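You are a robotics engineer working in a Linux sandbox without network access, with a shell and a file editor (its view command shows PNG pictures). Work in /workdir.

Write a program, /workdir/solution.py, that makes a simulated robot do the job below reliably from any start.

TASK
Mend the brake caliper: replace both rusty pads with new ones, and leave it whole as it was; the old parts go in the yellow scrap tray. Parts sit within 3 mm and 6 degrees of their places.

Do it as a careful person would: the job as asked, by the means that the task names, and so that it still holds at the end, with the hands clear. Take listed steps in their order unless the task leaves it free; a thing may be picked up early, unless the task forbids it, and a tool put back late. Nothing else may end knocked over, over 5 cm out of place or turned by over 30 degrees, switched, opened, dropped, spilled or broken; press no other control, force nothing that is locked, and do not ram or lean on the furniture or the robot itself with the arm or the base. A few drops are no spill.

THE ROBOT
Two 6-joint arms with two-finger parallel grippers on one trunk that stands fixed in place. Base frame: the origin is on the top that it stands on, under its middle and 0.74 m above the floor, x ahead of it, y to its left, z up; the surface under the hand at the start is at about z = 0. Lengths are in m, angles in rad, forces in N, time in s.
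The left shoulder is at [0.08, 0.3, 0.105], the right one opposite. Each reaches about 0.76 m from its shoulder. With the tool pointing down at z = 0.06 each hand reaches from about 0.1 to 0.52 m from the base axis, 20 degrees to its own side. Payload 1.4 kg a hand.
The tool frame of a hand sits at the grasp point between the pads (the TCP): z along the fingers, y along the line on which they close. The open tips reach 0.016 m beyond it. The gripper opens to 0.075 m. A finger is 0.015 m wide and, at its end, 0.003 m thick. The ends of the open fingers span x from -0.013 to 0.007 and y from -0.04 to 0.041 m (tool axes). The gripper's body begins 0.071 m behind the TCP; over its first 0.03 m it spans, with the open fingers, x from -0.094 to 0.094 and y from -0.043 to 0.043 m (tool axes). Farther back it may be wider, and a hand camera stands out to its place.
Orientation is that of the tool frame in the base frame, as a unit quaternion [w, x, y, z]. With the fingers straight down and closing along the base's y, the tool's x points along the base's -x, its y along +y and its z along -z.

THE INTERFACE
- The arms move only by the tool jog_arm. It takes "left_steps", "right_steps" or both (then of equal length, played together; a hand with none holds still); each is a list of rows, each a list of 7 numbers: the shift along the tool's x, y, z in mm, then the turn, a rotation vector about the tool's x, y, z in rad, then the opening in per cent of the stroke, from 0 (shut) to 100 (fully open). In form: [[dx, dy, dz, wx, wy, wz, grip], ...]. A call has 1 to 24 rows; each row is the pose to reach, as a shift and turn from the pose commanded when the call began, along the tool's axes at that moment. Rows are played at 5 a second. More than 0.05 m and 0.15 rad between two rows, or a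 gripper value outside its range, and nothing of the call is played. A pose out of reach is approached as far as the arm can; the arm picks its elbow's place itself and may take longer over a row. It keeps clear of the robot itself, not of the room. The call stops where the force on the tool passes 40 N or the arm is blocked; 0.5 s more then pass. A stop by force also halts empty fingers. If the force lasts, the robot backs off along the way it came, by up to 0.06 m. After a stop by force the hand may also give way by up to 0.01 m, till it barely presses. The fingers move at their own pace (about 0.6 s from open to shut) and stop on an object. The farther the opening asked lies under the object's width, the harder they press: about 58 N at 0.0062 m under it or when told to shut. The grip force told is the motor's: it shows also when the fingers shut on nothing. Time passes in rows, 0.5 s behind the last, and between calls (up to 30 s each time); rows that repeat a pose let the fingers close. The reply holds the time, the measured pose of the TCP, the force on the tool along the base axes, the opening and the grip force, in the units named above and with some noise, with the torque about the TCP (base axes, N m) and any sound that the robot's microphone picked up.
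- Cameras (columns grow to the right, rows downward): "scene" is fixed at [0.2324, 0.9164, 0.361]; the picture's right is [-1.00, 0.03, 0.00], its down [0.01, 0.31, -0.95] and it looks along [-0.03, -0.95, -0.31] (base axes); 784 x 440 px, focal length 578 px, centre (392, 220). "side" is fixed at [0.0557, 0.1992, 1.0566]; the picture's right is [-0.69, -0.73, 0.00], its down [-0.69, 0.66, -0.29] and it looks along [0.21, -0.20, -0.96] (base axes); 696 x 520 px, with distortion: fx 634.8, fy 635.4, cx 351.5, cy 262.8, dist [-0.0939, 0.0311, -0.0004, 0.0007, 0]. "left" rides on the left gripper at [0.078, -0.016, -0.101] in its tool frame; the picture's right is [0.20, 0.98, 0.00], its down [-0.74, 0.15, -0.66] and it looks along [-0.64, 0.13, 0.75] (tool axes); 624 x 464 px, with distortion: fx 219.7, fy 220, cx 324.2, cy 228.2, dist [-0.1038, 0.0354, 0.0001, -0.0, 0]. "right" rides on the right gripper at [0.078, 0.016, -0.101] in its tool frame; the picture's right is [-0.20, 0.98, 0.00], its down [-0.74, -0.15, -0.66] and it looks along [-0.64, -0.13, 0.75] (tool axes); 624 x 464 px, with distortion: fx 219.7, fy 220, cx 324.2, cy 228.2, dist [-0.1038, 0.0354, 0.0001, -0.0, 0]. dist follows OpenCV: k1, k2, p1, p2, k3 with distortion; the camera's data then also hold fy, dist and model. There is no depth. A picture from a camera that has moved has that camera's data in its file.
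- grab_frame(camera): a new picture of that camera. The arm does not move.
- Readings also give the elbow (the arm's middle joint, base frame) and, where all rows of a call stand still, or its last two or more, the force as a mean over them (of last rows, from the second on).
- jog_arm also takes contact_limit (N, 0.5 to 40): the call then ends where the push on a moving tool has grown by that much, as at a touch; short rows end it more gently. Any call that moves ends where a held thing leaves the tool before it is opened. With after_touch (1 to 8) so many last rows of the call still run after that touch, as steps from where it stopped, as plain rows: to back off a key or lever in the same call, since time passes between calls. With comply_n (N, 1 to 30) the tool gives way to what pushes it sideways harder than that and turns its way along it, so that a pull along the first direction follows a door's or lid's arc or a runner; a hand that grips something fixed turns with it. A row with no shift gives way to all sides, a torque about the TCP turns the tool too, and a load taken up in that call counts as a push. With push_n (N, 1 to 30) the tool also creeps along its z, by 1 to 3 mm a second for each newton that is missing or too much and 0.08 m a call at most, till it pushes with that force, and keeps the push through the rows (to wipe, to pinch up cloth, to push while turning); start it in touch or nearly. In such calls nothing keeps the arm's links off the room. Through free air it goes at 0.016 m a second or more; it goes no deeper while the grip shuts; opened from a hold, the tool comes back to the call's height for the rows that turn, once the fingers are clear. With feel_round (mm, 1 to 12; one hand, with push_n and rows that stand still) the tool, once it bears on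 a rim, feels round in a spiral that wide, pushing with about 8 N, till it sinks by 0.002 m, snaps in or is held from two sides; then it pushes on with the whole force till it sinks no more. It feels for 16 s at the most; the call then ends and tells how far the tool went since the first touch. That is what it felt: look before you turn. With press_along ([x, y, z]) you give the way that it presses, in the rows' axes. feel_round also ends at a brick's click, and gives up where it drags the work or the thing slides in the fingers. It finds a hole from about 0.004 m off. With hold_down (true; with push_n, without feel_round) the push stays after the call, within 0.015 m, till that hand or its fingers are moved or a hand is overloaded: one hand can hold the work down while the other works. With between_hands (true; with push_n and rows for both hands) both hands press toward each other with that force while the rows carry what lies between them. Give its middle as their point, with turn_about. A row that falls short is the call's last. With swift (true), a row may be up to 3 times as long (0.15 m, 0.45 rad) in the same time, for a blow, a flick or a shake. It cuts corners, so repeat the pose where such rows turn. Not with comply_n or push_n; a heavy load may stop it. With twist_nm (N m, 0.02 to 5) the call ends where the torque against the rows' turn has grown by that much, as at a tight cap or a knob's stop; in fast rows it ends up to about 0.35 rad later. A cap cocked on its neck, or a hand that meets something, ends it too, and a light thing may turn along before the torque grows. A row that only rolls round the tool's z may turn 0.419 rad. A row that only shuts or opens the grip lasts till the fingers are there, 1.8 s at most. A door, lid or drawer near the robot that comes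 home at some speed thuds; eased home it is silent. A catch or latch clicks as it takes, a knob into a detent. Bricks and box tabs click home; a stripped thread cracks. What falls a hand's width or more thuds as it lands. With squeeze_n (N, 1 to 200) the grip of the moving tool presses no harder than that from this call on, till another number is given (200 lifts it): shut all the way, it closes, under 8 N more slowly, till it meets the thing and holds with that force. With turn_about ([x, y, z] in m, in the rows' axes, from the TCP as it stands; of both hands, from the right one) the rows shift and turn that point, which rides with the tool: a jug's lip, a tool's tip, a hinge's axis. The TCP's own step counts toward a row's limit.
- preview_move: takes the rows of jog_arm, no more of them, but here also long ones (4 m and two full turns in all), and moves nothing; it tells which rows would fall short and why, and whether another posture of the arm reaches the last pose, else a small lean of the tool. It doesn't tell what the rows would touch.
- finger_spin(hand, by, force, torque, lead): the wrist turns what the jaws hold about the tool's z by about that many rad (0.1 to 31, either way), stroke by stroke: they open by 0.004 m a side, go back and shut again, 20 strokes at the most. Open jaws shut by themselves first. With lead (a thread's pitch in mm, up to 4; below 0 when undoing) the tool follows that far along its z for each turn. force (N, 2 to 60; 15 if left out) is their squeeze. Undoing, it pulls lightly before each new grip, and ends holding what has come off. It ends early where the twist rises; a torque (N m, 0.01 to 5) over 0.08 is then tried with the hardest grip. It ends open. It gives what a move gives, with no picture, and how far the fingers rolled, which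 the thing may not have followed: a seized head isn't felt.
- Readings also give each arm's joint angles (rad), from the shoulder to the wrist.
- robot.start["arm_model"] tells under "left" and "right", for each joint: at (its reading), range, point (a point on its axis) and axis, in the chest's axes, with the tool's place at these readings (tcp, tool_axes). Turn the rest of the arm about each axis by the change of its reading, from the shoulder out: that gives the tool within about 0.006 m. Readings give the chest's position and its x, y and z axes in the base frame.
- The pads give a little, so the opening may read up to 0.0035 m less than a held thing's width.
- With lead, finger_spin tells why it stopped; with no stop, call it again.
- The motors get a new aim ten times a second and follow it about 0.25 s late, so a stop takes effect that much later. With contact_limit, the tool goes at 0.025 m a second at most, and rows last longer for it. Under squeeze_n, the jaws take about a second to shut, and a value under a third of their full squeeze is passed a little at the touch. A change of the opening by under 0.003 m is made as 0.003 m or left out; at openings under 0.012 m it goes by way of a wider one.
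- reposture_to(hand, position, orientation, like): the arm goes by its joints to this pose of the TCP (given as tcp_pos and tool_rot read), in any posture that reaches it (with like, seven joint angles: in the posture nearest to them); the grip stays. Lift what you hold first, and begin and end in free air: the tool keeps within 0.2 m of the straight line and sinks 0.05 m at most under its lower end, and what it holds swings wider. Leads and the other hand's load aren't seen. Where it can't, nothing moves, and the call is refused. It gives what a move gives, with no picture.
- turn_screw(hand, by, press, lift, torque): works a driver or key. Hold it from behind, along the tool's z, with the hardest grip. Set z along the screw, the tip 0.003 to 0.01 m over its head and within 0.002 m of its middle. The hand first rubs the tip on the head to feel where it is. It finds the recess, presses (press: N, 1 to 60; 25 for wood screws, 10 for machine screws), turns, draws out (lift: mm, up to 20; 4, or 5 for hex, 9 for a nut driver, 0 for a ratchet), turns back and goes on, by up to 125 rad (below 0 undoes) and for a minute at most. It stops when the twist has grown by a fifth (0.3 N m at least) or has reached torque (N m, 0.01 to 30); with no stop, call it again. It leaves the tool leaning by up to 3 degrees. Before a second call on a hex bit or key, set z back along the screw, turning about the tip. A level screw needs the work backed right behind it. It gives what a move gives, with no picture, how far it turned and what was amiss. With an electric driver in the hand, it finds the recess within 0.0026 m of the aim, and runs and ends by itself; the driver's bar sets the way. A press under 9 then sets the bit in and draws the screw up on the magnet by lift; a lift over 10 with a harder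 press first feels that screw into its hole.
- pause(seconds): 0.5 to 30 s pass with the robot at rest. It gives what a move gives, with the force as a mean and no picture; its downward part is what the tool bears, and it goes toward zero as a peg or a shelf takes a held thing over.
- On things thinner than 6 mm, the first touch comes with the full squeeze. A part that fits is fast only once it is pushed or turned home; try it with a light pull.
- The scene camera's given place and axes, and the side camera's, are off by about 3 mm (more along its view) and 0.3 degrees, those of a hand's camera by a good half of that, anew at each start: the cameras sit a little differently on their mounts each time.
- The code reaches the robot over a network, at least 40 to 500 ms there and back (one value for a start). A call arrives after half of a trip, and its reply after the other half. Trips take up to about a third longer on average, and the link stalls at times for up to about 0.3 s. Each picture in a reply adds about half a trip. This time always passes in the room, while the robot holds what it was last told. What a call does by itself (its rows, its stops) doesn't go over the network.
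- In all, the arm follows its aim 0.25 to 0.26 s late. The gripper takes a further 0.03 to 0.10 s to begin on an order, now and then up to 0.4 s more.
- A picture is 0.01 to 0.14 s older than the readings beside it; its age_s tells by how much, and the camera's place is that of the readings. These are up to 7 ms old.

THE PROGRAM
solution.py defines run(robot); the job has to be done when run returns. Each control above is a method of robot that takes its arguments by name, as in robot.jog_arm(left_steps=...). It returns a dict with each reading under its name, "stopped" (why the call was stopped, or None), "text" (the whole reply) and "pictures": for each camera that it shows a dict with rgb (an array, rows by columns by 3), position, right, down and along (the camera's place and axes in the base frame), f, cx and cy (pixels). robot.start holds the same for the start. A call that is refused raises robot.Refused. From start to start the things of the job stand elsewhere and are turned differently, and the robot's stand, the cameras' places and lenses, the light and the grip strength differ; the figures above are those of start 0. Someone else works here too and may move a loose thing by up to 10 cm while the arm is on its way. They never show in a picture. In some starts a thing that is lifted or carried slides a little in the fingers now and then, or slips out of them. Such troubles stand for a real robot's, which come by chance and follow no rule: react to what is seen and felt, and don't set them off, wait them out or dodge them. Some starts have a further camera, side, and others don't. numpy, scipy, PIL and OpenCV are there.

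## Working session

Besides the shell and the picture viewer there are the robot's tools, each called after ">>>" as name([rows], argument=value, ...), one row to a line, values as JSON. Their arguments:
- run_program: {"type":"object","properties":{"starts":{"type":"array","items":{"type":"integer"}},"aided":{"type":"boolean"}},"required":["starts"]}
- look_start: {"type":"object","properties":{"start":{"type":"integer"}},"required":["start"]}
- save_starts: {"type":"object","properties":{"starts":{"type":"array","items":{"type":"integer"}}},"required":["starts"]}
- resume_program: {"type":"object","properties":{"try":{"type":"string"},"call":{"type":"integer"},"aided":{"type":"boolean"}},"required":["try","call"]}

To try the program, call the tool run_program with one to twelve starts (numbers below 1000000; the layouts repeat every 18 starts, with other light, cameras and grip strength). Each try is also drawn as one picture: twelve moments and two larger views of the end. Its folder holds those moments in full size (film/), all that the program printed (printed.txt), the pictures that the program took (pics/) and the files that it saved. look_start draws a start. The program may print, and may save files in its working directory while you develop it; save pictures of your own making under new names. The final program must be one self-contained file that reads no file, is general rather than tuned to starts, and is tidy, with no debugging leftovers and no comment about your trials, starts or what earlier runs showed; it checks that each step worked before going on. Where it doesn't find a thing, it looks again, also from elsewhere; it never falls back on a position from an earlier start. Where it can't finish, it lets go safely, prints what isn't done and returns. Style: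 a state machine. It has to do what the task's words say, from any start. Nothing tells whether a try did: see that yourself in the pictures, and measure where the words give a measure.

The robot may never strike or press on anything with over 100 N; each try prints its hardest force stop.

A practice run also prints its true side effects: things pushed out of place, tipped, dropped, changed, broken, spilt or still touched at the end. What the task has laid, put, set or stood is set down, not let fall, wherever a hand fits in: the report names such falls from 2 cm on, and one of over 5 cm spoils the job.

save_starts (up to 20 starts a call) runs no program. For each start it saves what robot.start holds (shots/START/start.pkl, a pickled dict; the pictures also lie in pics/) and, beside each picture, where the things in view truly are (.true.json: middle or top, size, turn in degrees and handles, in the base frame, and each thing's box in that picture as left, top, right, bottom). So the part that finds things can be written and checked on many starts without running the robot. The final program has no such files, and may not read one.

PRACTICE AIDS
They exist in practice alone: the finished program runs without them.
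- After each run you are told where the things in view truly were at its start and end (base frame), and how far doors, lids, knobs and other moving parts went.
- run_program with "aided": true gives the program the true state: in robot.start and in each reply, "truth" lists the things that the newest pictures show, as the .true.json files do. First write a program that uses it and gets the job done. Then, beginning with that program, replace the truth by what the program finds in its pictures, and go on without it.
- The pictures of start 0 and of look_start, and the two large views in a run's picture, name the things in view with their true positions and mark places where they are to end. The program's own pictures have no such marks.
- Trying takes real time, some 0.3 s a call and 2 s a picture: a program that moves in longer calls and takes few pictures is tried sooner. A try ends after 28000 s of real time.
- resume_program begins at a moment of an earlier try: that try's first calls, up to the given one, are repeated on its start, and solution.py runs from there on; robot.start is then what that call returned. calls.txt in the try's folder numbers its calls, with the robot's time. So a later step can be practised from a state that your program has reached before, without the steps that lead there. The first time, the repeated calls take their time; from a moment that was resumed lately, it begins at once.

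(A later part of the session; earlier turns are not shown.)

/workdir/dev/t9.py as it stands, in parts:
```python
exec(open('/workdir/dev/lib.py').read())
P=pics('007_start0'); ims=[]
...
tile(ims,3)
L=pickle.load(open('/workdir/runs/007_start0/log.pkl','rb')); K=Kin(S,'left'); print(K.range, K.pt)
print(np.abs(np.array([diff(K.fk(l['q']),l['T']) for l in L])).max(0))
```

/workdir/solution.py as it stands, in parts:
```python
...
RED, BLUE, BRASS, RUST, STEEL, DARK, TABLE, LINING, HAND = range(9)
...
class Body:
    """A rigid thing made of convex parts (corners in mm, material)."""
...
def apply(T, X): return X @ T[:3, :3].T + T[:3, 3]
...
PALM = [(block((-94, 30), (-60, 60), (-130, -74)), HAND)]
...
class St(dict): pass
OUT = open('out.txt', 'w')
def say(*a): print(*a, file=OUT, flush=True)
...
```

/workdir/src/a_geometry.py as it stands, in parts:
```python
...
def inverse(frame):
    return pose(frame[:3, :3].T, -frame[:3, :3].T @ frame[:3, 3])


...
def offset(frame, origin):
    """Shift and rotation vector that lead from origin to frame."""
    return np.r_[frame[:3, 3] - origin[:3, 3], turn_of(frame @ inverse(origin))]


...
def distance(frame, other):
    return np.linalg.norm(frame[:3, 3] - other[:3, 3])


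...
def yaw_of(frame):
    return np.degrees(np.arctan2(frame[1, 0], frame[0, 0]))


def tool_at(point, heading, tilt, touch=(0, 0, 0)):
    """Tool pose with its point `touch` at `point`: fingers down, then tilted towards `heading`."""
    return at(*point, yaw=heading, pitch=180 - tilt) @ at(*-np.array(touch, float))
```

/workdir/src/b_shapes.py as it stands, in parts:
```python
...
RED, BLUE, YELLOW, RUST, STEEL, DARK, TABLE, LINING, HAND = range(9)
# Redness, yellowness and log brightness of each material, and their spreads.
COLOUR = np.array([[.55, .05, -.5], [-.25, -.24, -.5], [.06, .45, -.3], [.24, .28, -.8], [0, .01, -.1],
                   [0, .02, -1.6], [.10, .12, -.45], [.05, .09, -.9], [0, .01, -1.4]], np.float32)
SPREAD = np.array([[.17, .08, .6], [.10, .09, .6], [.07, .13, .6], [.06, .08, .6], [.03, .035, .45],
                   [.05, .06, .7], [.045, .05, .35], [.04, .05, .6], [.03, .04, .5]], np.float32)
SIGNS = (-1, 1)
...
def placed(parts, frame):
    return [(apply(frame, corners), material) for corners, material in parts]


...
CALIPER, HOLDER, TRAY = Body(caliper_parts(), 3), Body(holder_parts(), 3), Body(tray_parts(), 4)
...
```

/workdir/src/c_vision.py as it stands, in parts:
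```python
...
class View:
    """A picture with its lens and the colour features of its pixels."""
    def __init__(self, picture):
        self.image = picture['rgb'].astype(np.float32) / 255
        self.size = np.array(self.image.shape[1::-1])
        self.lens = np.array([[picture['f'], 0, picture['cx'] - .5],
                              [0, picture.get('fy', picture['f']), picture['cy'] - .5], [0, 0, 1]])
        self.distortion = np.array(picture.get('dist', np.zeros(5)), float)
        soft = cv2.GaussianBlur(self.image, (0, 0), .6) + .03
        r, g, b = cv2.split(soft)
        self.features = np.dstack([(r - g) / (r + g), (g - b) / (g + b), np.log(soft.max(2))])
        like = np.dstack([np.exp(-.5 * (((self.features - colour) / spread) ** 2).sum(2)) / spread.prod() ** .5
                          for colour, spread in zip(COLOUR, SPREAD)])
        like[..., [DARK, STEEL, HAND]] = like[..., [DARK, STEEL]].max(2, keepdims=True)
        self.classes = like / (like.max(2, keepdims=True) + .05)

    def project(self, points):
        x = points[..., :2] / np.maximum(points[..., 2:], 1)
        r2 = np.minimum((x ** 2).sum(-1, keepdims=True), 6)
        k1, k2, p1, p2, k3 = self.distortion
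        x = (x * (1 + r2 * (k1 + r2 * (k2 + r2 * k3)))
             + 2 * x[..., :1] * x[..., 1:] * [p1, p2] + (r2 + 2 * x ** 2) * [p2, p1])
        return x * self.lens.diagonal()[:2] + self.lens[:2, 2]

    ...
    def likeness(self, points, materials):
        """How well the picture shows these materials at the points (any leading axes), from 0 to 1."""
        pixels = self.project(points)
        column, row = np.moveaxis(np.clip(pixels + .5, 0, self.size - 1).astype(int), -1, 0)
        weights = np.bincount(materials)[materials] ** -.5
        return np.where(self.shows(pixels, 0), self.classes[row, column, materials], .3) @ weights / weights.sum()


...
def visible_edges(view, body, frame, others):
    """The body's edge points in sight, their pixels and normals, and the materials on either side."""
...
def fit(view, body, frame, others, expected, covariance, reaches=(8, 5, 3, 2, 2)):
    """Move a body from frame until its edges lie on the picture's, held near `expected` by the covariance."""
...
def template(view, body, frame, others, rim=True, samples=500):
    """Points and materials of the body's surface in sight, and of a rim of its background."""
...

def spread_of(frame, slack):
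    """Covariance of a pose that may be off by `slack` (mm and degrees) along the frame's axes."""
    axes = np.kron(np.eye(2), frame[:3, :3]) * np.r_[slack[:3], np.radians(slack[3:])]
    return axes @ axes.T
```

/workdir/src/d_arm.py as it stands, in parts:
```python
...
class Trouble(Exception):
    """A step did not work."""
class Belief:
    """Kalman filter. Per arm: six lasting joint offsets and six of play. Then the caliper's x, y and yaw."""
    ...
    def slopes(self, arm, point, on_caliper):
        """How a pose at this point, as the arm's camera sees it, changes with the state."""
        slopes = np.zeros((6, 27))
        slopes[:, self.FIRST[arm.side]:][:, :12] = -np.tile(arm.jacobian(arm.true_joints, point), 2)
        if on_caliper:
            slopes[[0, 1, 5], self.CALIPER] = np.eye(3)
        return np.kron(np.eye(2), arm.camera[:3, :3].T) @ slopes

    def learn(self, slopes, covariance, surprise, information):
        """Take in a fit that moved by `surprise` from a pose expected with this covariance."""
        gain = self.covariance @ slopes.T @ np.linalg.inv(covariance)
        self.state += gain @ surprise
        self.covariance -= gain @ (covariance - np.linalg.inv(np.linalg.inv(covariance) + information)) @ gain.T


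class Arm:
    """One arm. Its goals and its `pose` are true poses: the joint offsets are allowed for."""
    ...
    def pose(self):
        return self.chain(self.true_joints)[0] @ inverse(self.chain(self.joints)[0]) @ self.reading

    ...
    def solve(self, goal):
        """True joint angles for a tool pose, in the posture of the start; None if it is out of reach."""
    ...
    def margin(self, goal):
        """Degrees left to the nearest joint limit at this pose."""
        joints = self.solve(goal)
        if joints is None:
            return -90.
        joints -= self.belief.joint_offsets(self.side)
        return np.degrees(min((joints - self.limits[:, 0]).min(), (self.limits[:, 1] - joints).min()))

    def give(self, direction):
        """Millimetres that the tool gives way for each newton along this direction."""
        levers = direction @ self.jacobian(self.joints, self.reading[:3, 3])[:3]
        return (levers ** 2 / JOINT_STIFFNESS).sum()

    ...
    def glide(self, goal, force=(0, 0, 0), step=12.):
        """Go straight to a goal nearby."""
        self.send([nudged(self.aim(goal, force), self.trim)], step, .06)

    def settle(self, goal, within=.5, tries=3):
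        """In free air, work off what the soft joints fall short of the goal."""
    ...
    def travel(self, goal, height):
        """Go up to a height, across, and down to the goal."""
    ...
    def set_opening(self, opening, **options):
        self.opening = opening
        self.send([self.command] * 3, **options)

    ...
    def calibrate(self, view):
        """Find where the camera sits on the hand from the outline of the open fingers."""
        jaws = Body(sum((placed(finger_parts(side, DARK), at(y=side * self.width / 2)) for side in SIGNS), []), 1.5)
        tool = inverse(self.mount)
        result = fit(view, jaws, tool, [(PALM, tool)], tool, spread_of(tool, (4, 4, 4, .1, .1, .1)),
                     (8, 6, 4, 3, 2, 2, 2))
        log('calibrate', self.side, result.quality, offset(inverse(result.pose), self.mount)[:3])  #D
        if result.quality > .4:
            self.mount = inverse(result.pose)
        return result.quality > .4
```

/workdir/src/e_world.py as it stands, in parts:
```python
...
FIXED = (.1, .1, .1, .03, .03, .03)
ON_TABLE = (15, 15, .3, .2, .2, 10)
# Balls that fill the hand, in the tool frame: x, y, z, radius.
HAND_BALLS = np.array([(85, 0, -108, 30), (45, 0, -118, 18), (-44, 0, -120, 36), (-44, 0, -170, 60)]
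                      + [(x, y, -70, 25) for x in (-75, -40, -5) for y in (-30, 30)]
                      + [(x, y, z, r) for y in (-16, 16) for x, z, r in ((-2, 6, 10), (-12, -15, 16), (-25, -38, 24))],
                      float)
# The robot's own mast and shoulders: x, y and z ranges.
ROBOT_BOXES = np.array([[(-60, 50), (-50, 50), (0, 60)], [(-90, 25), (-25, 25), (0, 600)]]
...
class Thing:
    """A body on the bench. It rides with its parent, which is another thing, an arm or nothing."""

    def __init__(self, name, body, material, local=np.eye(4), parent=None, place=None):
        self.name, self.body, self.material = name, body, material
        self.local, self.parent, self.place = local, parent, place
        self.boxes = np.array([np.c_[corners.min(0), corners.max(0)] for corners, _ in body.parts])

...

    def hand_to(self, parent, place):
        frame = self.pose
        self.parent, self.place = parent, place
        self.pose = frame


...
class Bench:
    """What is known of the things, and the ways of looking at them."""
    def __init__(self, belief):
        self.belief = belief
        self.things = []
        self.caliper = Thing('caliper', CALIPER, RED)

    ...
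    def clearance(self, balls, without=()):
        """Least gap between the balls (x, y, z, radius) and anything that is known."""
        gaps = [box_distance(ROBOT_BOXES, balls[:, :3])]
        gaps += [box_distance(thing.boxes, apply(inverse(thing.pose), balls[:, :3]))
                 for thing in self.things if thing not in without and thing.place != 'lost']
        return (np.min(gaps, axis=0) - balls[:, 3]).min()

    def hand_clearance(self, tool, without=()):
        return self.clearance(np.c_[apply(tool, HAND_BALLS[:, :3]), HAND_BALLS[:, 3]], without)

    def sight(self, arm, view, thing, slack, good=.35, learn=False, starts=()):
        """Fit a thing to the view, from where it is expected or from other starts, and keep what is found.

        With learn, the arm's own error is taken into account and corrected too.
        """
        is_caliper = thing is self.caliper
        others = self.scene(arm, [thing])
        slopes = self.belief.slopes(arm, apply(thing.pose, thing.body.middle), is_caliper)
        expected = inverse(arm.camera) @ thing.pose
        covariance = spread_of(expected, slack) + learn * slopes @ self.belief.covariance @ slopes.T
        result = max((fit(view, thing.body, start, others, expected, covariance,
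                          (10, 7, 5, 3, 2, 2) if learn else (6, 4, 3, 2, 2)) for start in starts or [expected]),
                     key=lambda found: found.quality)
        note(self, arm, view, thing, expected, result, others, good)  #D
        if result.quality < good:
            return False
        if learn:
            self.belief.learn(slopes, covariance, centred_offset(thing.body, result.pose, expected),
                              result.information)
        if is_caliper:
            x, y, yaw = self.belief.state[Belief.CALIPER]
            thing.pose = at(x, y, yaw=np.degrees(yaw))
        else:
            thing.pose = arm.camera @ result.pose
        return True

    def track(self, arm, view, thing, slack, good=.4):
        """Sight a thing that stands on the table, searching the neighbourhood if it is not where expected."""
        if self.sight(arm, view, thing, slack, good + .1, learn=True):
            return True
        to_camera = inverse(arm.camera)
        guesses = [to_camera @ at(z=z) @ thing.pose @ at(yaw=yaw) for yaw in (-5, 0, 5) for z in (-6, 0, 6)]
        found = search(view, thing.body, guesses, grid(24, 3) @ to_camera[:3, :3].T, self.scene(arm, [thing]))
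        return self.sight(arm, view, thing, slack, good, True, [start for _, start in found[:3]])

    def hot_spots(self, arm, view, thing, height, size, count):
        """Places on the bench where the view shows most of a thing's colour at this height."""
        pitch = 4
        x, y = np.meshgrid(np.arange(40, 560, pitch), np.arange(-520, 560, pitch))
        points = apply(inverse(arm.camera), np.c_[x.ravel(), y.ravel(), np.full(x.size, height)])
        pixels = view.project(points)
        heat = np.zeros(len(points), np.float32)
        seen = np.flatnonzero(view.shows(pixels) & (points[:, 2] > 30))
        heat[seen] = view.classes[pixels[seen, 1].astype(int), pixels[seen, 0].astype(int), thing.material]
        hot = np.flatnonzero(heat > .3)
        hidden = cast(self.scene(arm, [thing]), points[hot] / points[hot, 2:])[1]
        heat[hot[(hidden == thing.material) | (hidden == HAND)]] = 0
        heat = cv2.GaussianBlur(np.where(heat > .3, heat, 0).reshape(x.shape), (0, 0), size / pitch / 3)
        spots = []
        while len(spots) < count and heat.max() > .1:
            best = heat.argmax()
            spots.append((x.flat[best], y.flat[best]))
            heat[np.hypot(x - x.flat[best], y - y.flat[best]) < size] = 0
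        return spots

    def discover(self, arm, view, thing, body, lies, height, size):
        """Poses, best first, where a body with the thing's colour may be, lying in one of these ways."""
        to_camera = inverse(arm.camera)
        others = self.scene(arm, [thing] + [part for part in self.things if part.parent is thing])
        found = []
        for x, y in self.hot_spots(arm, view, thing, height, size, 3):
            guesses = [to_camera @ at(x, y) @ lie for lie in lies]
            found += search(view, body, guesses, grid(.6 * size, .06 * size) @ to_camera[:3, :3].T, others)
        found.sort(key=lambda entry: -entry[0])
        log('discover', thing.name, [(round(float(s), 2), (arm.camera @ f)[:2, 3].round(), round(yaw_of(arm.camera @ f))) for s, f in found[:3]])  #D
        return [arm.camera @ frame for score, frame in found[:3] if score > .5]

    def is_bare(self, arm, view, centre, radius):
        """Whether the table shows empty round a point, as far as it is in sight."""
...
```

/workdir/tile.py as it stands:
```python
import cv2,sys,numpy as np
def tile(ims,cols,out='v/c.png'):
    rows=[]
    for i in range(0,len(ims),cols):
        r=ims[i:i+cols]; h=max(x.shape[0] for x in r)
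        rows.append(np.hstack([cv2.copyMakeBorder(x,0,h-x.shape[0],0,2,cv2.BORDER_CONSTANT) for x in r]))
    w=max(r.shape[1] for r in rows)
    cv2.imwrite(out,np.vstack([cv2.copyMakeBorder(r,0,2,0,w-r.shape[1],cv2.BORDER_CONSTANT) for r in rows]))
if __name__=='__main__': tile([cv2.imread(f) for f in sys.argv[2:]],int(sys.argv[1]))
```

```bash
cd /workdir; python - <<'EOF'
import re
p='src/c_vision.py'; s=open(p).read()
s=s[:s.index('def spread_of')]+'''def spread_of(frame, slack, middle):
    """Covariance at a body's middle if it may shift along and turn about a frame's axes by `slack` (mm, degrees)."""
    axes = np.kron(np.eye(2), frame[:3, :3]) * np.r_[slack[:3], np.radians(slack[3:])]
    axes[:3] += np.cross(axes[3:].T, middle - frame[:3, 3]).T
    return axes @ axes.T


'''
open(p,'w').write(s)
p='src/d_arm.py'; s=open(p).read()
s=s.replace('''        result = fit(view, jaws, tool, [(PALM, tool)], tool, spread_of(tool, (4, 4, 4, .1, .1, .1)),
                     (8, 6, 4, 3, 2, 2, 2))''','''        covariance = spread_of(tool, (4, 4, 4, .1, .1, .1), tool[:3, 3])
        result = fit(view, jaws, tool, [(PALM, tool)], tool, covariance, (8, 6, 4, 3, 2, 2, 2))''')
open(p,'w').write(s)
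p='src/e_world.py'; s=open(p).read()
s=s.replace('''ON_TABLE = (15, 15, .3, .2, .2, 10)
''','''ON_TABLE = (15, 15, .3, .2, .2, 10)
STANDING = (10, 10, .3, .3, 4, 10)
IN_SLOT = (1, 1, .4, .5, 2, 1.5)
ON_PADS = (2, 1, 1, 3, 2, 4)
IN_LUG = (4, .4, .4, .01, 2, 1.5)
IN_FINGERS = (2, .4, 2, 1, 5, 1)
''')
s=s.replace('''    def __init__(self, name, body, material, local=np.eye(4), parent=None, place=None):
        self.name, self.body, self.material = name, body, material
        self.local, self.parent, self.place = local, parent, place
''','''    def __init__(self, name, body, material, place, slack, parent=None, local=np.eye(4)):
        self.name, self.body, self.material = name, body, material
        self.place, self.slack, self.parent, self.local = place, slack, parent, local
        self.pivot = np.eye(4)
''')
s=s.replace('''    def hand_to(self, parent, place):
        frame = self.pose
        self.parent, self.place = parent, place
        self.pose = frame
''','''    def is_now(self, place, slack, parent=None, pivot=np.eye(4)):
        """Note where the thing has got to, and how it may move there about a frame of its own."""
        frame = self.pose
        self.place, self.slack, self.parent, self.pivot = place, slack, parent, pivot
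        self.pose = frame
''')
s=s.replace("Thing('caliper', CALIPER, RED)","Thing('caliper', CALIPER, RED, 'table', FIXED)")
s=s.replace("def sight(self, arm, view, thing, slack, good=.35","def sight(self, arm, view, thing, good=.35")
s=s.replace("covariance = spread_of(expected, slack) + learn * slopes @ self.belief.covariance @ slopes.T","""covariance = spread_of(expected @ thing.pivot, thing.slack, apply(expected, thing.body.middle))
        covariance += learn * slopes @ self.belief.covariance @ slopes.T""")
s=s.replace("def track(self, arm, view, thing, slack, good=.4)","def track(self, arm, view, thing, good=.4)").replace("thing, slack, good","thing, good")
open(p,'w').write(s)
EOF
cat > src/f_job.py <<'EOF'
# --------------------------------------------------------------------------- the job

CRUISE, CARRY = 135, 180          # heights of the tool when it is empty and when it carries a thing
TILT = 30                         # of the left hand at the caliper
TOUCH = (-2, 0, 10)               # where the fingers take a thing, in the tool frame
PARKED = 69                       # how far a pin is drawn to clear the pads and still hang in its lug
PIN_GRIP = tool_at((5.7, 0, 0), 0, TILT, (-1.5, 0, 8))
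SPRING_GRIP = tool_at((0, 0, 12.5), -90, TILT, TOUCH)
REST = {'left': tool_at((260, 300, 170), 0, 0), 'right': tool_at((250, -300, 170), 0, 0)}
LOOKOUTS = {'left': [(250, 130, 0), (230, 30, -20), (290, 230, -30), (260, 330, 0)],
            'right': [(240, -200, 10), (300, -230, 20), (220, -110, 30), (230, -330, 0)]}


def pad_grip(heading, tilt):
    """The fingers on both faces of the back plate, under its notch."""
    return tool_at((2.5, 0, 58), heading, tilt, TOUCH)


class Job:
    """The state machine. Each state does one step, checks it, and returns the next state."""

    def __init__(self, robot):
        self.robot, self.belief = robot, Belief()
        self.left, self.right = (Arm(robot, side, self.belief) for side in ('left', 'right'))
        self.bench = Bench(self.belief)
        self.caliper = caliper = self.bench.caliper
        self.tray = Thing('tray', TRAY, YELLOW, 'lost', ON_TABLE)
        self.holder = Thing('holder', HOLDER, BLUE, 'lost', ON_TABLE)
        self.spring = Thing('spring', SPRING, STEEL, 'seated', ON_PADS, caliper, SPRING_SEAT)
        self.pins = {side: Thing('pin', PIN, YELLOW, 'seated', IN_LUG, caliper, PIN_SEATS[side]) for side in SIGNS}
        self.old_pads = {side: Thing('old pad', OLD_PAD, RUST, 'seated', IN_SLOT, caliper, PAD_SEATS[side])
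                         for side in SIGNS}
        self.new_pads = {side: Thing('new pad', NEW_PAD, BLUE, 'holder', IN_SLOT, self.holder, seat)
                         for side, seat in zip(SIGNS, HOLDER_SEATS)}

    # ---- looking

    def find(self, arm, thing, lies, height, size):
        """Look for a thing from one lookout after the other, beginning where the hand is."""
        contents = [part for part in self.bench.things if part.parent is thing and part.place != 'lost']
        whole = Body(thing.body.parts + sum((placed(part.body.parts, part.local) for part in contents), []), 20)
        for lookout in [None] + LOOKOUTS[arm.side]:
            if lookout:
                arm.travel(tool_at((*lookout[:2], 190), lookout[2], 15), CRUISE)
            view = arm.look()
            for frame in self.bench.discover(arm, view, thing, whole, lies, height, size):
                thing.pose = frame
                if thing is self.caliper:
                    self.belief.state[Belief.CALIPER] = *frame[:2, 3], np.radians(yaw_of(frame))
                if self.bench.track(arm, view, thing):
                    return
        raise Trouble(f'the {thing.name} is not to be found')

    def see_caliper(self, arm):
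        view = arm.look()
        if not self.bench.track(arm, view, self.caliper):
            raise Trouble('the caliper is not in sight')
        return view

    def see(self, arm, thing):
        """Look at a thing afresh, and at what it rests in."""
        view = arm.look()
        if thing.parent is None:
            return self.bench.track(arm, view, thing)
        return (thing.parent is arm or self.bench.track(arm, view, thing.parent)) and self.bench.sight(arm, view, thing)

    # ---- handling

    def grasp(self, arm, thing, grip, opening, width, squeeze=200):
        """Come down on a thing, looking on the way, and shut the fingers on it."""
        arm.opening = opening
        arm.travel(at(z=35) @ thing.pose @ grip, CRUISE)
        for height in (35, 12, 0):
            if not self.see(arm, thing):
                raise Trouble(f'the {thing.name} is not where it was')
            if height < 35:
                arm.settle(at(z=height) @ thing.pose @ grip, .7)
            if height:
                arm.glide(at(z=12 * (height > 12)) @ thing.pose @ grip)
        arm.set_opening(0, squeeze_n=squeeze)
        log('grasp', thing.name, arm.width, show(offset(arm.pose, thing.pose @ grip)))  #D
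        if abs(arm.width - width) > 3.5:
            arm.set_opening(opening)
            raise Trouble(f'the fingers missed the {thing.name}')
        thing.is_now('held', IN_FINGERS, arm, grip @ at(*TOUCH))
        thing.local = inverse(grip)

    def tool_for(self, thing, frame):
        """The tool pose that brings a held thing to this pose."""
        return frame @ inverse(thing.local)

    def lower(self, arm, thing, goal, start, beyond=5):
        """Lower a held thing from `start` above the goal till it bears; returns how far above the goal that is."""
        tool = self.tool_for(thing, goal)
        height = start
        while height > -beyond:
            height -= 6 if height > 12 else 2
            arm.glide(at(z=height) @ tool)
            reached = thing.pose[2, 3] - goal[2, 3]
            log('  lower', round(height), show(offset(thing.pose, goal)))  #D
            if reached - height > 3:
                break
        arm.glide(at(z=reached - .5) @ tool)
        return reached

    def let_go(self, arm, thing, opening, place, slack, parent=None):
        thing.is_now(place, slack, parent)
        arm.set_opening(opening)
        arm.glide(at(z=35) @ arm.pose)

    def lift(self, arm, thing, height):
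        """Raise a grasped thing straight up and see how it sits in the fingers."""
        start = arm.pose
        for part in np.arange(12, height + 12, 12):
            arm.glide(at(z=min(part, height)) @ start)
            log('  lift', part, show(offset(arm.pose, start)))  #D
        if not self.see(arm, thing):
            raise Trouble(f'the {thing.name} is not in the fingers')

    def free_spots(self, thing, radius, grips):
        """Poses on the table for a thing, best first: clear all round, and in easy reach with each (arm, grip)."""
        x0, y0 = self.caliper.pose[:2, 3]
        spots = []
        for x, y in itertools.product(np.arange(110, x0 + 40, 15), np.arange(-200, 260, 15)):
            room = self.bench.clearance(np.array([[x, y, 15, radius]]), [thing])
            if room < 0:
                continue
            for yaw in range(0, 360, 15):
                frame = at(x, y, yaw=yaw)
                headings = [(frame @ grip)[:2, 0] @ (arm.pivots[0, :2] - (x, y)) for arm, grip in grips]
                if min(headings) > 0:
                    gap = min(self.bench.hand_clearance(frame @ grip, [thing]) for _, grip in grips)
                    spots.append((min(room + 10, gap, 30) - .01 * np.hypot(x - x0, y - y0), frame))
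        spots.sort(key=lambda spot: -spot[0])
        for score, frame in spots:
            if score > 3 and all(arm.margin(at(z=z) @ frame @ grip) > 10 for arm, grip in grips for z in (0, 50)):
                log('spot', round(score), frame[:2, 3], yaw_of(frame))  #D
                yield frame

    def set_on_table(self, arm, thing, radius, grips, opening, slack):
        tried = []
        for spot in self.free_spots(thing, radius, grips):
            if any(distance(spot, other) < radius for other in tried):
                continue
            tried.append(spot)
            arm.travel(self.tool_for(thing, at(z=45) @ spot), CARRY)
            view = arm.look()
            if not self.bench.sight(arm, view, thing):
                raise Trouble(f'the {thing.name} is not in the fingers')
            if self.bench.is_bare(arm, view, spot[:3, 3], radius):
                arm.glide(self.tool_for(thing, at(z=14) @ spot))
                arm.settle(self.tool_for(thing, at(z=14) @ spot), 1)
                self.lower(arm, thing, spot, 14, 12)
                self.let_go(arm, thing, opening, 'table', slack)
                thing.pose = spot
                if not self.see(arm, thing):
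                    raise Trouble(f'the {thing.name} did not stay where it was put')
                return
        raise Trouble(f'there is no room for the {thing.name}')

    def put_in_caliper(self, thing, seat, way_in, opening, slack):
        """Carry a held thing over its seat and lower it, looking at it at each offset of the way in."""
        arm = self.left
        arm.travel(self.tool_for(thing, self.caliper.pose @ seat @ way_in[0]), CARRY)
        for step in way_in:
            arm.glide(self.tool_for(thing, self.caliper.pose @ seat @ step))
            if not self.bench.sight(arm, self.see_caliper(arm), thing):
                raise Trouble(f'the {thing.name} is not in the fingers')
            arm.settle(self.tool_for(thing, self.caliper.pose @ seat @ step))
        left_over = self.lower(arm, thing, self.caliper.pose @ seat, way_in[-1][2, 3])
        log('seated', thing.name, left_over)  #D
        self.let_go(arm, thing, opening, 'seated', slack, self.caliper)
        thing.local = seat
        self.see(arm, thing)
        log('seat error', thing.name, show(offset(thing.local, seat)))  #D

    def drawn(self, side):
        """How far a pin is out of its seat."""
        return -(inverse(self.caliper.pose @ PIN_SEATS[side]) @ self.pins[side].pose)[0, 3]

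    def pin_tool(self, side, drawn):
        return self.tool_for(self.pins[side], self.caliper.pose @ PIN_SEATS[side] @ at(x=-drawn))

    def slide_pin(self, side, target, limit):
        """Slide a held pin along its holes, with as much force as that takes up to the limit."""
        arm, force = self.left, 0.
        sign = np.sign(target - self.drawn(side))
        direction = -sign * self.caliper.pose[:3, 0]
        for _ in range(50):
            goal = self.drawn(side) + sign * min(5, sign * (target - self.drawn(side)))
            arm.glide(self.pin_tool(side, goal), force * direction)
            lag = sign * (goal - self.drawn(side))
            log(f'  slide {goal:.0f} F{force:.1f}', show(offset(arm.pose, self.pin_tool(side, goal))), arm.reply['left_force'], arm.heard, true_pin(self, side))  #D
            if sign * (target - self.drawn(side)) < 1 or (force >= limit and lag > 3):
                break
            force = 0 if lag < -4 else np.clip(force + lag / arm.give(direction), 0, limit)
        arm.glide(self.pin_tool(side, self.drawn(side)))

    # ---- states

    def survey(self):
        for arm in (self.left, self.right):
            arm.travel(REST[arm.side], 0)
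            arm.calibrate(arm.look())
        things = self.bench.things
        things += [self.caliper, self.spring, *self.pins.values(), *self.old_pads.values()]
        self.left.travel(tool_at((250, 130, 190), 0, 15), CRUISE)
        self.find(self.left, self.caliper, [at(yaw=yaw) for yaw in range(-20, 21, 10)], 50, 70)
        self.left.travel(self.caliper.pose @ tool_at((-40, 0, 150), 0, 20), CRUISE)
        self.see_caliper(self.left)
        things.append(self.tray)
        self.left.travel(REST['left'], CRUISE)
        self.find(self.left, self.tray, [at(yaw=yaw) for yaw in range(-90, 90, 10)], 10, 100)
        self.tray.place = 'table'
        things += [self.holder, *self.new_pads.values()]
        self.right.travel(tool_at((240, -200, 190), 10, 15), CRUISE)
        self.find(self.right, self.holder, [at(yaw=yaw) for yaw in range(0, 360, 10)], 50, 70)
        self.holder.place = 'table'
        self.right.travel(REST['right'], CRUISE)
        return self.choose

    def choose(self):
        """Go on with the first step that is still to do."""
        if any(pad.place != 'tray' for pad in self.old_pads.values()):
            if any(pin.place != 'parked' for pin in self.pins.values()):
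                return self.draw_pin
            return self.lift_spring if self.spring.place == 'seated' else self.scrap_pad
        if any(pad.place == 'table' for pad in self.new_pads.values()):
            return self.fit_pad
        if any(pad.place != 'seated' for pad in self.new_pads.values()):
            return self.fetch_pad
        if self.spring.place != 'seated':
            return self.fit_spring
        if any(pin.place != 'seated' for pin in self.pins.values()):
            return self.push_pin
        return self.inspect

    def draw_pin(self):
        side = next(side for side in SIGNS if self.pins[side].place != 'parked')
        arm, pin = self.left, self.pins[side]
        self.grasp(arm, pin, PIN_GRIP, 30, 13.5)
        self.slide_pin(side, PARKED, 34)
        self.bench.sight(arm, self.see_caliper(arm), pin)
        log('popped', self.drawn(side), true_pin(self, side))  #D
        arm.settle(self.pin_tool(side, self.drawn(side)))
        for _ in range(3):
            if abs(self.drawn(side) - PARKED) > 1.5:
                self.slide_pin(side, PARKED, 3)
                self.bench.sight(arm, self.see_caliper(arm), pin)
        log('parking', self.drawn(side), true_pin(self, side))  #D
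        self.let_go(arm, pin, 30, 'parked', IN_LUG, self.caliper)
        pin.pivot = at(x=95)
        pin.local = PIN_SEATS[side] @ at(x=95 - self.drawn(side), pitch=-3) @ at(x=-95)
        self.see(arm, pin)
        log('parked', self.drawn(side), true_pin(self, side))  #D
        return self.choose

    def lift_spring(self):
        arm = self.left
        self.grasp(arm, self.spring, SPRING_GRIP, 64, 50, 20)
        for side in SIGNS:  #D
            log('pin', self.drawn(side), true_pin(self, side))  #D
        self.lift(arm, self.spring, 36)
        self.set_on_table(arm, self.spring, 42, [(arm, inverse(self.spring.local))], 66, ON_TABLE)
        return self.choose

    def scrap_pad(self):
        side = next(side for side in SIGNS if self.old_pads[side].place != 'tray')
        arm, pad = self.left, self.old_pads[side]
        self.grasp(arm, pad, pad_grip(90 * side, TILT), 22, 5)
        self.lift(arm, pad, 76)
        self.see_caliper(arm)  #D
        options = []
        for yaw, lean in itertools.product(range(0, 360, 15), (-45, 45)):
            edge = 15 * (lean > 0)
            frame = self.tray.pose @ at(0, 45 * side, 4, yaw=yaw) @ at(x=-33 * np.sign(lean), pitch=lean) @ at(x=-edge)
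            tool = self.tool_for(pad, frame)
            score = min(self.bench.hand_clearance(tool, [pad]), arm.margin(tool), arm.margin(at(z=50) @ tool))
            options.append((score, yaw, lean, frame))
        options.sort(key=lambda option: -option[0])
        log('tray', [(round(o[0]), o[1], o[2]) for o in options[:6]])  #D
        frame = options[0][3]
        arm.travel(self.tool_for(pad, at(z=50) @ frame), CARRY)
        self.bench.track(arm, arm.look(), self.tray)
        self.lower(arm, pad, frame, 50, 12)
        pad.is_now('tray', ON_TABLE, self.tray)
        arm.set_opening(30)
        arm.glide(arm.pose @ at(z=-35))
        log('laid', arm.heard, true_things(self, 'rusty pad'))  #D
        arm.look()  #D
        return self.choose

    def fetch_pad(self):
        side = next(side for side in SIGNS if self.new_pads[side].place != 'seated')
        arm, pad = self.right, self.new_pads[side]
        self.left.travel(REST['left'], CRUISE)
        grips = [pad_grip(heading, tilt) for tilt in (10, 20, 30, 40) for heading in (90, -90)]
        grip = max(grips, key=lambda grip: min(15, *(arm.margin(at(z=z) @ pad.pose @ grip) for z in (0, 50))))
        self.grasp(arm, pad, grip, 22, 5)
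        self.lift(arm, pad, 36)
        self.set_on_table(arm, pad, 42, [(arm, inverse(pad.local)), (self.left, pad_grip(90 * side, TILT))], 22, STANDING)
        log('stood', true_things(self, 'new blue pad'))  #D
        arm.travel(REST['right'], CRUISE)
        return self.choose

    def fit_pad(self):
        side = next(side for side in SIGNS if self.new_pads[side].place == 'table')
        arm, pad = self.left, self.new_pads[side]
        self.grasp(arm, pad, pad_grip(90 * side, TILT), 26, 5)
        self.lift(arm, pad, 12)
        self.put_in_caliper(pad, PAD_SEATS[side], [at(x=5, z=76), at(x=4, z=56), at(x=.5, z=50)], 20, IN_SLOT)
        log('fitted', true_things(self, 'new blue pad'))  #D
        return self.choose

    def fit_spring(self):
        arm = self.left
        self.grasp(arm, self.spring, SPRING_GRIP, 66, 50, 20)
        self.lift(arm, self.spring, 12)
        self.put_in_caliper(self.spring, SPRING_SEAT, [at(z=30), at(z=14), at(z=7)], 62, ON_PADS)
        log('fitted', true_things(self, 'pad spring'))  #D
        return self.choose

    def push_pin(self):
        side = next(side for side in SIGNS if self.pins[side].place != 'seated')
        arm, pin = self.left, self.pins[side]
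        self.grasp(arm, pin, PIN_GRIP, 30, 13.5)
        arm.settle(self.pin_tool(side, self.drawn(side)))
        self.slide_pin(side, -12, 30)
        self.let_go(arm, pin, 30, 'seated', IN_LUG, self.caliper)
        self.see(arm, pin)
        log('pushed', self.drawn(side), true_pin(self, side))  #D
        return self.choose

    def inspect(self):
        self.left.travel(self.caliper.pose @ tool_at((0, 0, 140), -90, TILT), CRUISE)
        self.see_caliper(self.left)
        self.left.travel(REST['left'], CRUISE)
        return None


def run(robot):
    job = Job(robot)
    state = job.survey
    try:  #D
        while state:
            log('==', state.__name__)  #D
            state = state()
    finally:  #D
        save()  #D
EOF
cat > src/z_debug.py <<'EOF'


import pickle, time
np.set_printoptions(precision=2, suppress=True, linewidth=200)
OUT = open('out.txt', 'w'); NOTES = []; VIEWS = []; T0 = time.process_time()
def log(*a): print(*[round(float(x), 2) if isinstance(x, (float, np.floating)) else x for x in a], file=OUT, flush=True)
def show(e): return '[' + ' '.join(f'{x:.1f}' for x in np.r_[e[:3], np.degrees(e[3:])]) + ']'
_look = Arm.look
def look(self):
    v = _look(self); v.number = len(VIEWS); VIEWS.append(dict(side=self.side, camera=self.camera, width=self.width, mount=self.mount)); return v
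Arm.look = look
BODIES = dict(CALIPER=CALIPER, HOLDER=HOLDER, TRAY=TRAY, OLD_PAD=OLD_PAD, NEW_PAD=NEW_PAD, PIN=PIN, SPRING=SPRING, F0=FINGERS[-1], F1=FINGERS[1], PALM=PALM)
def bname(b): return next((k for k, v in BODIES.items() if v is b), None)
def note(bench, arm, view, thing, expected, result, others, good):
    e = offset(arm.camera @ result.pose, arm.camera @ expected)
    t = template(view, thing.body, result.pose, others, False)
    like = view.likeness(*t) if t else -1
    log(f'  #{view.number} n{len(NOTES)} {thing.name} q{result.quality:.2f} n{result.count} l{like:.2f}', show(e), '' if result.quality >= good else 'BAD')
    NOTES.append(dict(view=view.number, name=thing.name, place=thing.place, body=bname(thing.body), pose=result.pose, expected=expected, q=result.quality, others=[(bname(b), T) for b, T in others], camera=arm.camera, d=bench.belief.state.copy()))
LAST = {}
_read = Arm.read
def read(self, reply):
    _read(self, reply); LAST['r'] = reply
    if 'truth' in reply and 'c' not in LAST:
        c = [t for t in things_of(reply) if t['name'] == 'pad spring']
        if c: LAST['c'] = np.array([*c[0]['centre'][:2], 0]) * 1000
Arm.read = read
def things_of(r):
    t = r.get('truth', []); return t['things'] if isinstance(t, dict) else t
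def true_things(job, name):
    return [((np.array(t['centre']) * 1000 - LAST.get('c', 0)).round().astype(int).tolist(), t['yaw'], t['tilt']) for t in things_of(LAST['r']) if t['name'] == name]
def true_pin(job, side):
    return [(-c[0] - 8, c[1] - 24 * side, c[2], y + 90, t - 90) for c, y, t in true_things(job, 'pad pin') if abs(c[1] - 24 * side) < 24]
def save():
    log('cpu', time.process_time() - T0, 'clock', LAST['r'].get('clock'))
    pickle.dump((VIEWS, NOTES), open('log.pkl', 'wb'))
EOF
cat > mk.sh <<'EOF'
cd /workdir
if [ "$1" = final ]; then cat src/[a-y]_*.py | grep -v '#D$' > solution.py; else cat src/[a-z]_*.py > solution.py; fi
python -m pyflakes solution.py 2>/dev/null; python -c "import ast;ast.parse(open('/workdir/solution.py').read())"
EOF
cat > dev/lib.py <<'EOF'
import os, sys, glob, json
sys.path.insert(0,'/workdir')
from tile import tile
exec(''.join(open(f).read() for f in sorted(glob.glob('/workdir/src/[a-z]_*.py'))).replace("OUT = open('out.txt', 'w')","OUT = sys.stdout"),globals())
def rundir(r): return sorted(glob.glob(f'/workdir/runs/{r}*'))[-1]
def load(r):
    d=rundir(r); V,N=pickle.load(open(d+'/log.pkl','rb'))
    fs=[f for f in sorted(glob.glob(d+'/pics/*.png'),key=lambda f:int(os.path.basename(f).split('_')[0])) if not os.path.basename(f).startswith('000')][-len(V):]
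    for v,f in zip(V,fs): v['file']=f
    return V,N
def view_of(v):
    j=json.load(open(v['file'][:-4]+'.json')); j['rgb']=cv2.imread(v['file'])[...,::-1].copy(); return View(j)
def overlay(view,scene,others=(),box=None,scale=3,pad=25):
    im=cv2.resize((view.image[...,::-1]*255).astype(np.uint8),None,fx=scale,fy=scale,interpolation=cv2.INTER_CUBIC); allp=[]
    for n,(b,T) in enumerate(scene):
        e=visible_edges(view,b,T,list(others)); allp.append(np.clip(view.project(apply(T,b.corners)),0,view.size))
        if e is None: continue
        for p in (e[1]+.5)*scale-.5: cv2.circle(im,(int(round(p[0]*16)),int(round(p[1]*16))),14,[(0,255,0),(255,0,255),(255,255,0),(0,255,255),(0,0,255)][n%5],-1,cv2.LINE_AA,4)
    if box is None:
        p=np.vstack(allp); box=np.r_[np.maximum(p.min(0)-pad,0),p.max(0)+pad].astype(int)
    return im[box[1]*scale:box[3]*scale,box[0]*scale:box[2]*scale]
EOF
cat > ov.py <<'EOF'
# ov.py RUN COLS SCALE n3 n5 v7 ...  (nK: note overlay, eK: with expected too, vK: plain view)
exec(open('/workdir/dev/lib.py').read())
V,N=load(sys.argv[1]); ims=[]; sc=int(sys.argv[3])
for a in sys.argv[4:]:
    k=int(a[1:])
    if a[0]=='v': im=cv2.imread(V[k]['file']); im=cv2.resize(im[:330,60:560],None,fx=sc,fy=sc,interpolation=cv2.INTER_CUBIC)
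    else:
        n=N[k]; B=BODIES[n['body']]
        im=overlay(view_of(V[n['view']]),[(B,n['pose'])]+([(B,n['expected'])] if a[0]=='e' else []),[(BODIES[b],T) for b,T in n['others'] if b],scale=sc).copy()
    cv2.putText(im,a,(3,14),0,.5,(255,255,255),2); ims.append(im)
tile(ims,int(sys.argv[2]))
EOF
sh mk.sh; python - <<'EOF'
exec(open('/workdir/dev/lib.py').read())
S=pickle.load(open('/workdir/shots/0/start.pkl','rb'))
class R: start=S
j=Job(R); a=j.left
print(a.axes, tool_at((0,0,0),0,0)[:3,:3], tool_at((0,0,0),0,30)[:3,2])
t=time.time()
for h in (-130,-90,0,60): print(np.degrees(a.solve(tool_at((300,50,90),h,30))), a.margin(tool_at((300,50,90),h,30)))
print(time.time()-t)
EOF
```

```text
[[ 0.    0.   -1.  ]
 [ 0.    1.    0.  ]
 [ 0.    1.    0.  ]
 [ 0.    1.    0.  ]
 [ 1.   -0.    0.01]
 [-0.01  0.    1.  ]] [[-1.  0.  0.]
 [ 0.  1.  0.]
 [-0.  0. -1.]] [ 0.5   0.   -0.87]
[ 38.69  16.51  93.64  70.61  60.01 -91.52] 17.387732171395832
[ 40.48   4.61 108.92  45.93  67.65 -45.42] 42.06942418304248
[ 52.02   5.15 108.22  47.07 113.21  47.96] 40.92672507740878
[ 53.    23.8   84.12  84.8  117.41 116.11] 1.8883547665235658
0.010179519653320312
```

>>> run_program(starts=[0], aided=true)

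```text
start 0: the program crashed; ended at 37 s after 20 calls; force stops 0; side effects: none; picture: runs/008_start0/film.png
truly, at the start (base frame, m): new blue pad middle [0.15, -0.057, 0.043], turned -126.0 degrees; new blue pad middle [0.207, -0.098, 0.043], turned -126.0 degrees; pad spring middle [0.31, 0.05, 0.087], turned -90.0 degrees; pad pin middle [0.302, 0.074, 0.087], turned -90.0 degrees; pad pin middle [0.302, 0.026, 0.087], turned -90.0 degrees; rusty pad middle [0.296, 0.05, 0.063], turned -90.0 degrees; rusty pad middle [0.324, 0.05, 0.063], turned 90.0 degrees; scrap top [0.27, 0.305, 0.004], turned -90.0 degrees; yellow scrap tray middle [0.27, 0.305, 0.014], turned -90.0 degrees; brake fluid bottle middle [0.63, -0.37, 0.088], turned -90.0 degrees; copper grease can middle [0.62, -0.47, 0.108], turned -105.0 degrees; leaflet middle [0.531, 0.02, 0.133], turned -105.0 degrees; pad holder middle [0.178, -0.078, 0.013], turned -126.0 degrees; brake pad box middle [0.62, 0.54, 0.038], turned -86.0 degrees
truly, at the end (base frame, m): new blue pad middle [0.15, -0.057, 0.043], turned -126.0 degrees; new blue pad middle [0.207, -0.098, 0.043], turned -126.0 degrees; pad spring middle [0.31, 0.05, 0.087], turned -90.0 degrees; pad pin middle [0.302, 0.074, 0.087], turned -90.0 degrees; pad pin middle [0.302, 0.026, 0.087], turned -90.0 degrees; rusty pad middle [0.296, 0.05, 0.063], turned -90.0 degrees; rusty pad middle [0.324, 0.05, 0.063], turned 90.0 degrees; scrap top [0.27, 0.305, 0.004], turned -90.0 degrees; yellow scrap tray middle [0.27, 0.305, 0.014], turned -90.0 degrees; pad holder middle [0.178, -0.078, 0.013], turned -126.0 degrees; leaflet middle [0.531, 0.02, 0.133], turned -105.0 degrees; brake fluid bottle middle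 [0.63, -0.37, 0.088], turned -90.0 degrees; copper grease can middle [0.62, -0.47, 0.108], turned -105.0 degrees; brake pad box middle [0.62, 0.54, 0.038], turned -86.0 degrees
Traceback (most recent call last):
  File "solution.py", line 1135, in run
    state = state()
  File "solution.py", line 1005, in survey
    self.find(self.right, self.holder, [at(yaw=yaw) for yaw in range(0, 360, 10)], 50, 70)
    ~~~~~~~~~^^^^^^^^^^^^^^^^^^^^^^^^^^^^^^^^^^^^^^^^^^^^^^^^^^^^^^^^^^^^^^^^^^^^^^^^^^^^^
  File "solution.py", line 840, in find
    raise Trouble(f'the {thing.name} is not to be found')
<run_path>.Trouble: the holder is not to be found
```

```bash
cd /workdir; cat $(ls -d runs/* | tail -1)/out.txt
```

```text
== survey
calibrate left 0.94 [ 1.56 -1.42 -2.36]
calibrate right 0.92 [0.38 0.46 3.45]
discover caliper [(0.75, array([305.,  37.]), 0), (0.73, array([300.,  38.]), 0), (0.73, array([305.,  37.]), -10)]
  #2 n0 caliper q0.83 n972 l0.90 [-2.5 0.8 3.0 -0.5 -0.6 -5.0] 
  #3 n1 caliper q0.79 n799 l0.93 [6.2 1.1 0.2 0.3 0.0 -0.0] 
discover tray [(0.94, array([266., 300.]), 0), (0.88, array([272., 300.]), -10), (0.86, array([272., 306.]), 10)]
  #4 n2 tray q0.75 n433 l0.98 [0.8 2.2 -0.7 -0.1 0.0 -1.2] 
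discover holder [(0.53, array([ 462., -129.]), -10), (0.52, array([434., -94.]), -100), (0.52, array([434., -94.]), -110)]
  #5 n3 holder q0.19 n69 l0.74 [0.9 -2.8 -0.6 -0.2 0.0 -0.3] BAD
  #5 n4 holder q0.20 n62 l0.73 [0.6 -3.6 -0.4 -0.1 0.0 -0.8] BAD
  #5 n5 holder q0.22 n109 l0.75 [-0.6 -4.1 -3.2 -0.3 0.4 -3.1] BAD
  #5 n6 holder q0.23 n111 l0.76 [-0.1 -4.3 -3.9 -0.4 0.4 -3.1] BAD
  #5 n7 holder q0.19 n122 l0.80 [-1.9 -3.0 -1.3 -0.3 0.1 3.7] BAD
  #5 n8 holder q0.19 n123 l0.80 [-1.6 -3.0 -1.5 -0.4 0.1 3.6] BAD
discover holder [(0.53, array([434., -98.]), -100), (0.52, array([ 434., -161.]), 100), (0.52, array([ 434., -128.]), -30)]
  #6 n9 holder q0.22 n130 l0.77 [-2.4 -0.6 -1.6 -0.0 0.3 -2.7] BAD
  #6 n10 holder q0.26 n155 l0.77 [-1.3 1.0 -2.8 -0.1 0.4 -2.3] BAD
  #6 n11 holder q0.13 n66 l0.45 [-2.8 1.8 -2.2 -0.0 0.4 -2.6] BAD
  #6 n12 holder q0.13 n66 l0.45 [-2.9 1.7 -2.2 0.0 0.4 -2.5] BAD
  #6 n13 holder q0.10 n43 l0.58 [1.7 -4.8 -1.3 -0.3 0.1 0.6] BAD
  #6 n14 holder q0.15 n60 l0.64 [7.2 -4.8 1.2 -0.2 -0.3 1.0] BAD
discover holder [(0.59, array([ 454., -121.]), -10), (0.58, array([ 454., -121.]), 0), (0.55, array([ 454., -117.]), 10)]
  #7 n15 holder q0.24 n161 l0.80 [-1.8 -7.2 -4.0 -0.3 0.6 -3.6] BAD
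  #7 n16 holder q0.23 n124 l0.79 [-2.5 -7.9 -3.4 -0.4 0.5 -3.1] BAD
  #7 n17 holder q0.09 n45 l0.81 [0.4 1.7 0.7 0.2 -0.0 -2.5] BAD
  #7 n18 holder q0.08 n48 l0.81 [0.5 1.8 0.4 0.2 -0.0 -3.0] BAD
  #7 n19 holder q0.04 n16 l0.79 [0.1 1.1 0.2 0.1 -0.0 -1.0] BAD
  #7 n20 holder q0.06 n30 l0.72 [-3.8 -6.6 -4.2 -0.4 0.6 -0.9] BAD
discover holder [(0.41, array([297., 594.]), -70), (0.4, array([305., 594.]), -80), (0.4, array([259., 543.]), -100)]
discover holder [(0.45, array([425., -86.]), 70), (0.44, array([425., -86.]), 90), (0.44, array([400., -86.]), 110)]
cpu 11.62 clock 36.7
```

```bash
cd /workdir; python ov.py 008 3 1 v2 v3 v4 v5 v7 v8
```

```text
(no output)
```

View /workdir/v/c.png

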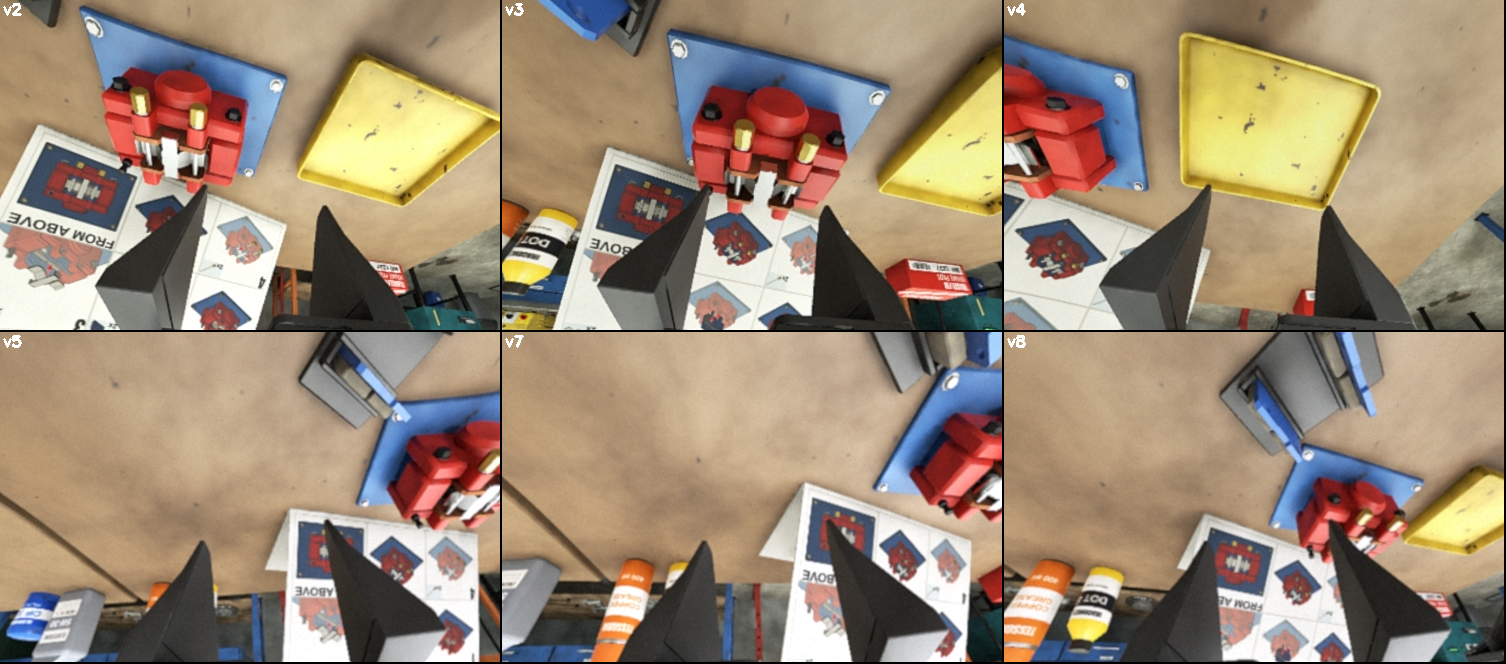

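```bash
cd /workdir; python - <<'EOF'
def sub(p,a,b):
    s=open(p).read(); assert a in s,(p,a); open(p,'w').write(s.replace(a,b))
sub('src/c_vision.py',"        like[..., [DARK, STEEL, HAND]] = like[..., [DARK, STEEL]].max(2, keepdims=True)\n","")
sub('src/b_shapes.py',"[0, .01, -.1],\n                   [0, .02, -1.6], [.10, .12, -.45], [.05, .09, -.9], [0, .01, -1.4]]","[0, .01, -.25],\n                   [0, .02, -1.3], [.10, .12, -.45], [.05, .09, -.9], [0, .02, -1.3]]")
sub('src/b_shapes.py',"[.03, .035, .45],\n                   [.05, .06, .7], [.045, .05, .35], [.04, .05, .6], [.03, .04, .5]]","[.035, .04, .4],\n                   [.04, .05, .6], [.045, .05, .35], [.04, .05, .6], [.04, .05, .6]]")
sub('src/f_job.py',"Thing('holder', HOLDER, BLUE","Thing('holder', HOLDER, DARK")
sub('src/f_job.py',"""LOOKOUTS = {'left': [(250, 130, 0), (230, 30, -20), (290, 230, -30), (260, 330, 0)],
            'right': [(240, -200, 10), (300, -230, 20), (220, -110, 30), (230, -330, 0)]}""","""LOOKOUTS = {'left': [(260, 130, 0), (230, 30, -20), (290, 230, -30), (260, 330, 0)],
            'right': [(300, -220, 10), (190, -140, 10), (330, -130, 20), (230, -330, 0)]}""")
sub('src/f_job.py',"arm.travel(tool_at((*lookout[:2], 190), lookout[2], 15), CRUISE)","arm.travel(tool_at((*lookout[:2], 190), lookout[2], 5), CRUISE)")
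sub('src/f_job.py',"tool_at((240, -200, 190), 10, 15)","tool_at((220, -190, 200), 10, 5)")
sub('src/f_job.py',"tool_at((250, 130, 190), 0, 15)","tool_at((260, 130, 190), 0, 10)")
sub('src/f_job.py',"range(0, 360, 10)], 50, 70)","range(0, 360, 10)], 12, 80)")
sub('src/e_world.py',"height, size, 3):","height, size, 5):")
sub('src/e_world.py',"np.arange(40, 560, pitch), np.arange(-520, 560, pitch)","np.arange(60, 520, pitch), np.arange(-480, 540, pitch)")
EOF
sh mk.sh; cat > o.sh <<'EOF'
cat $(ls -d /workdir/runs/$1* | tail -1)/out.txt
EOF
```

```text
(no output)
```

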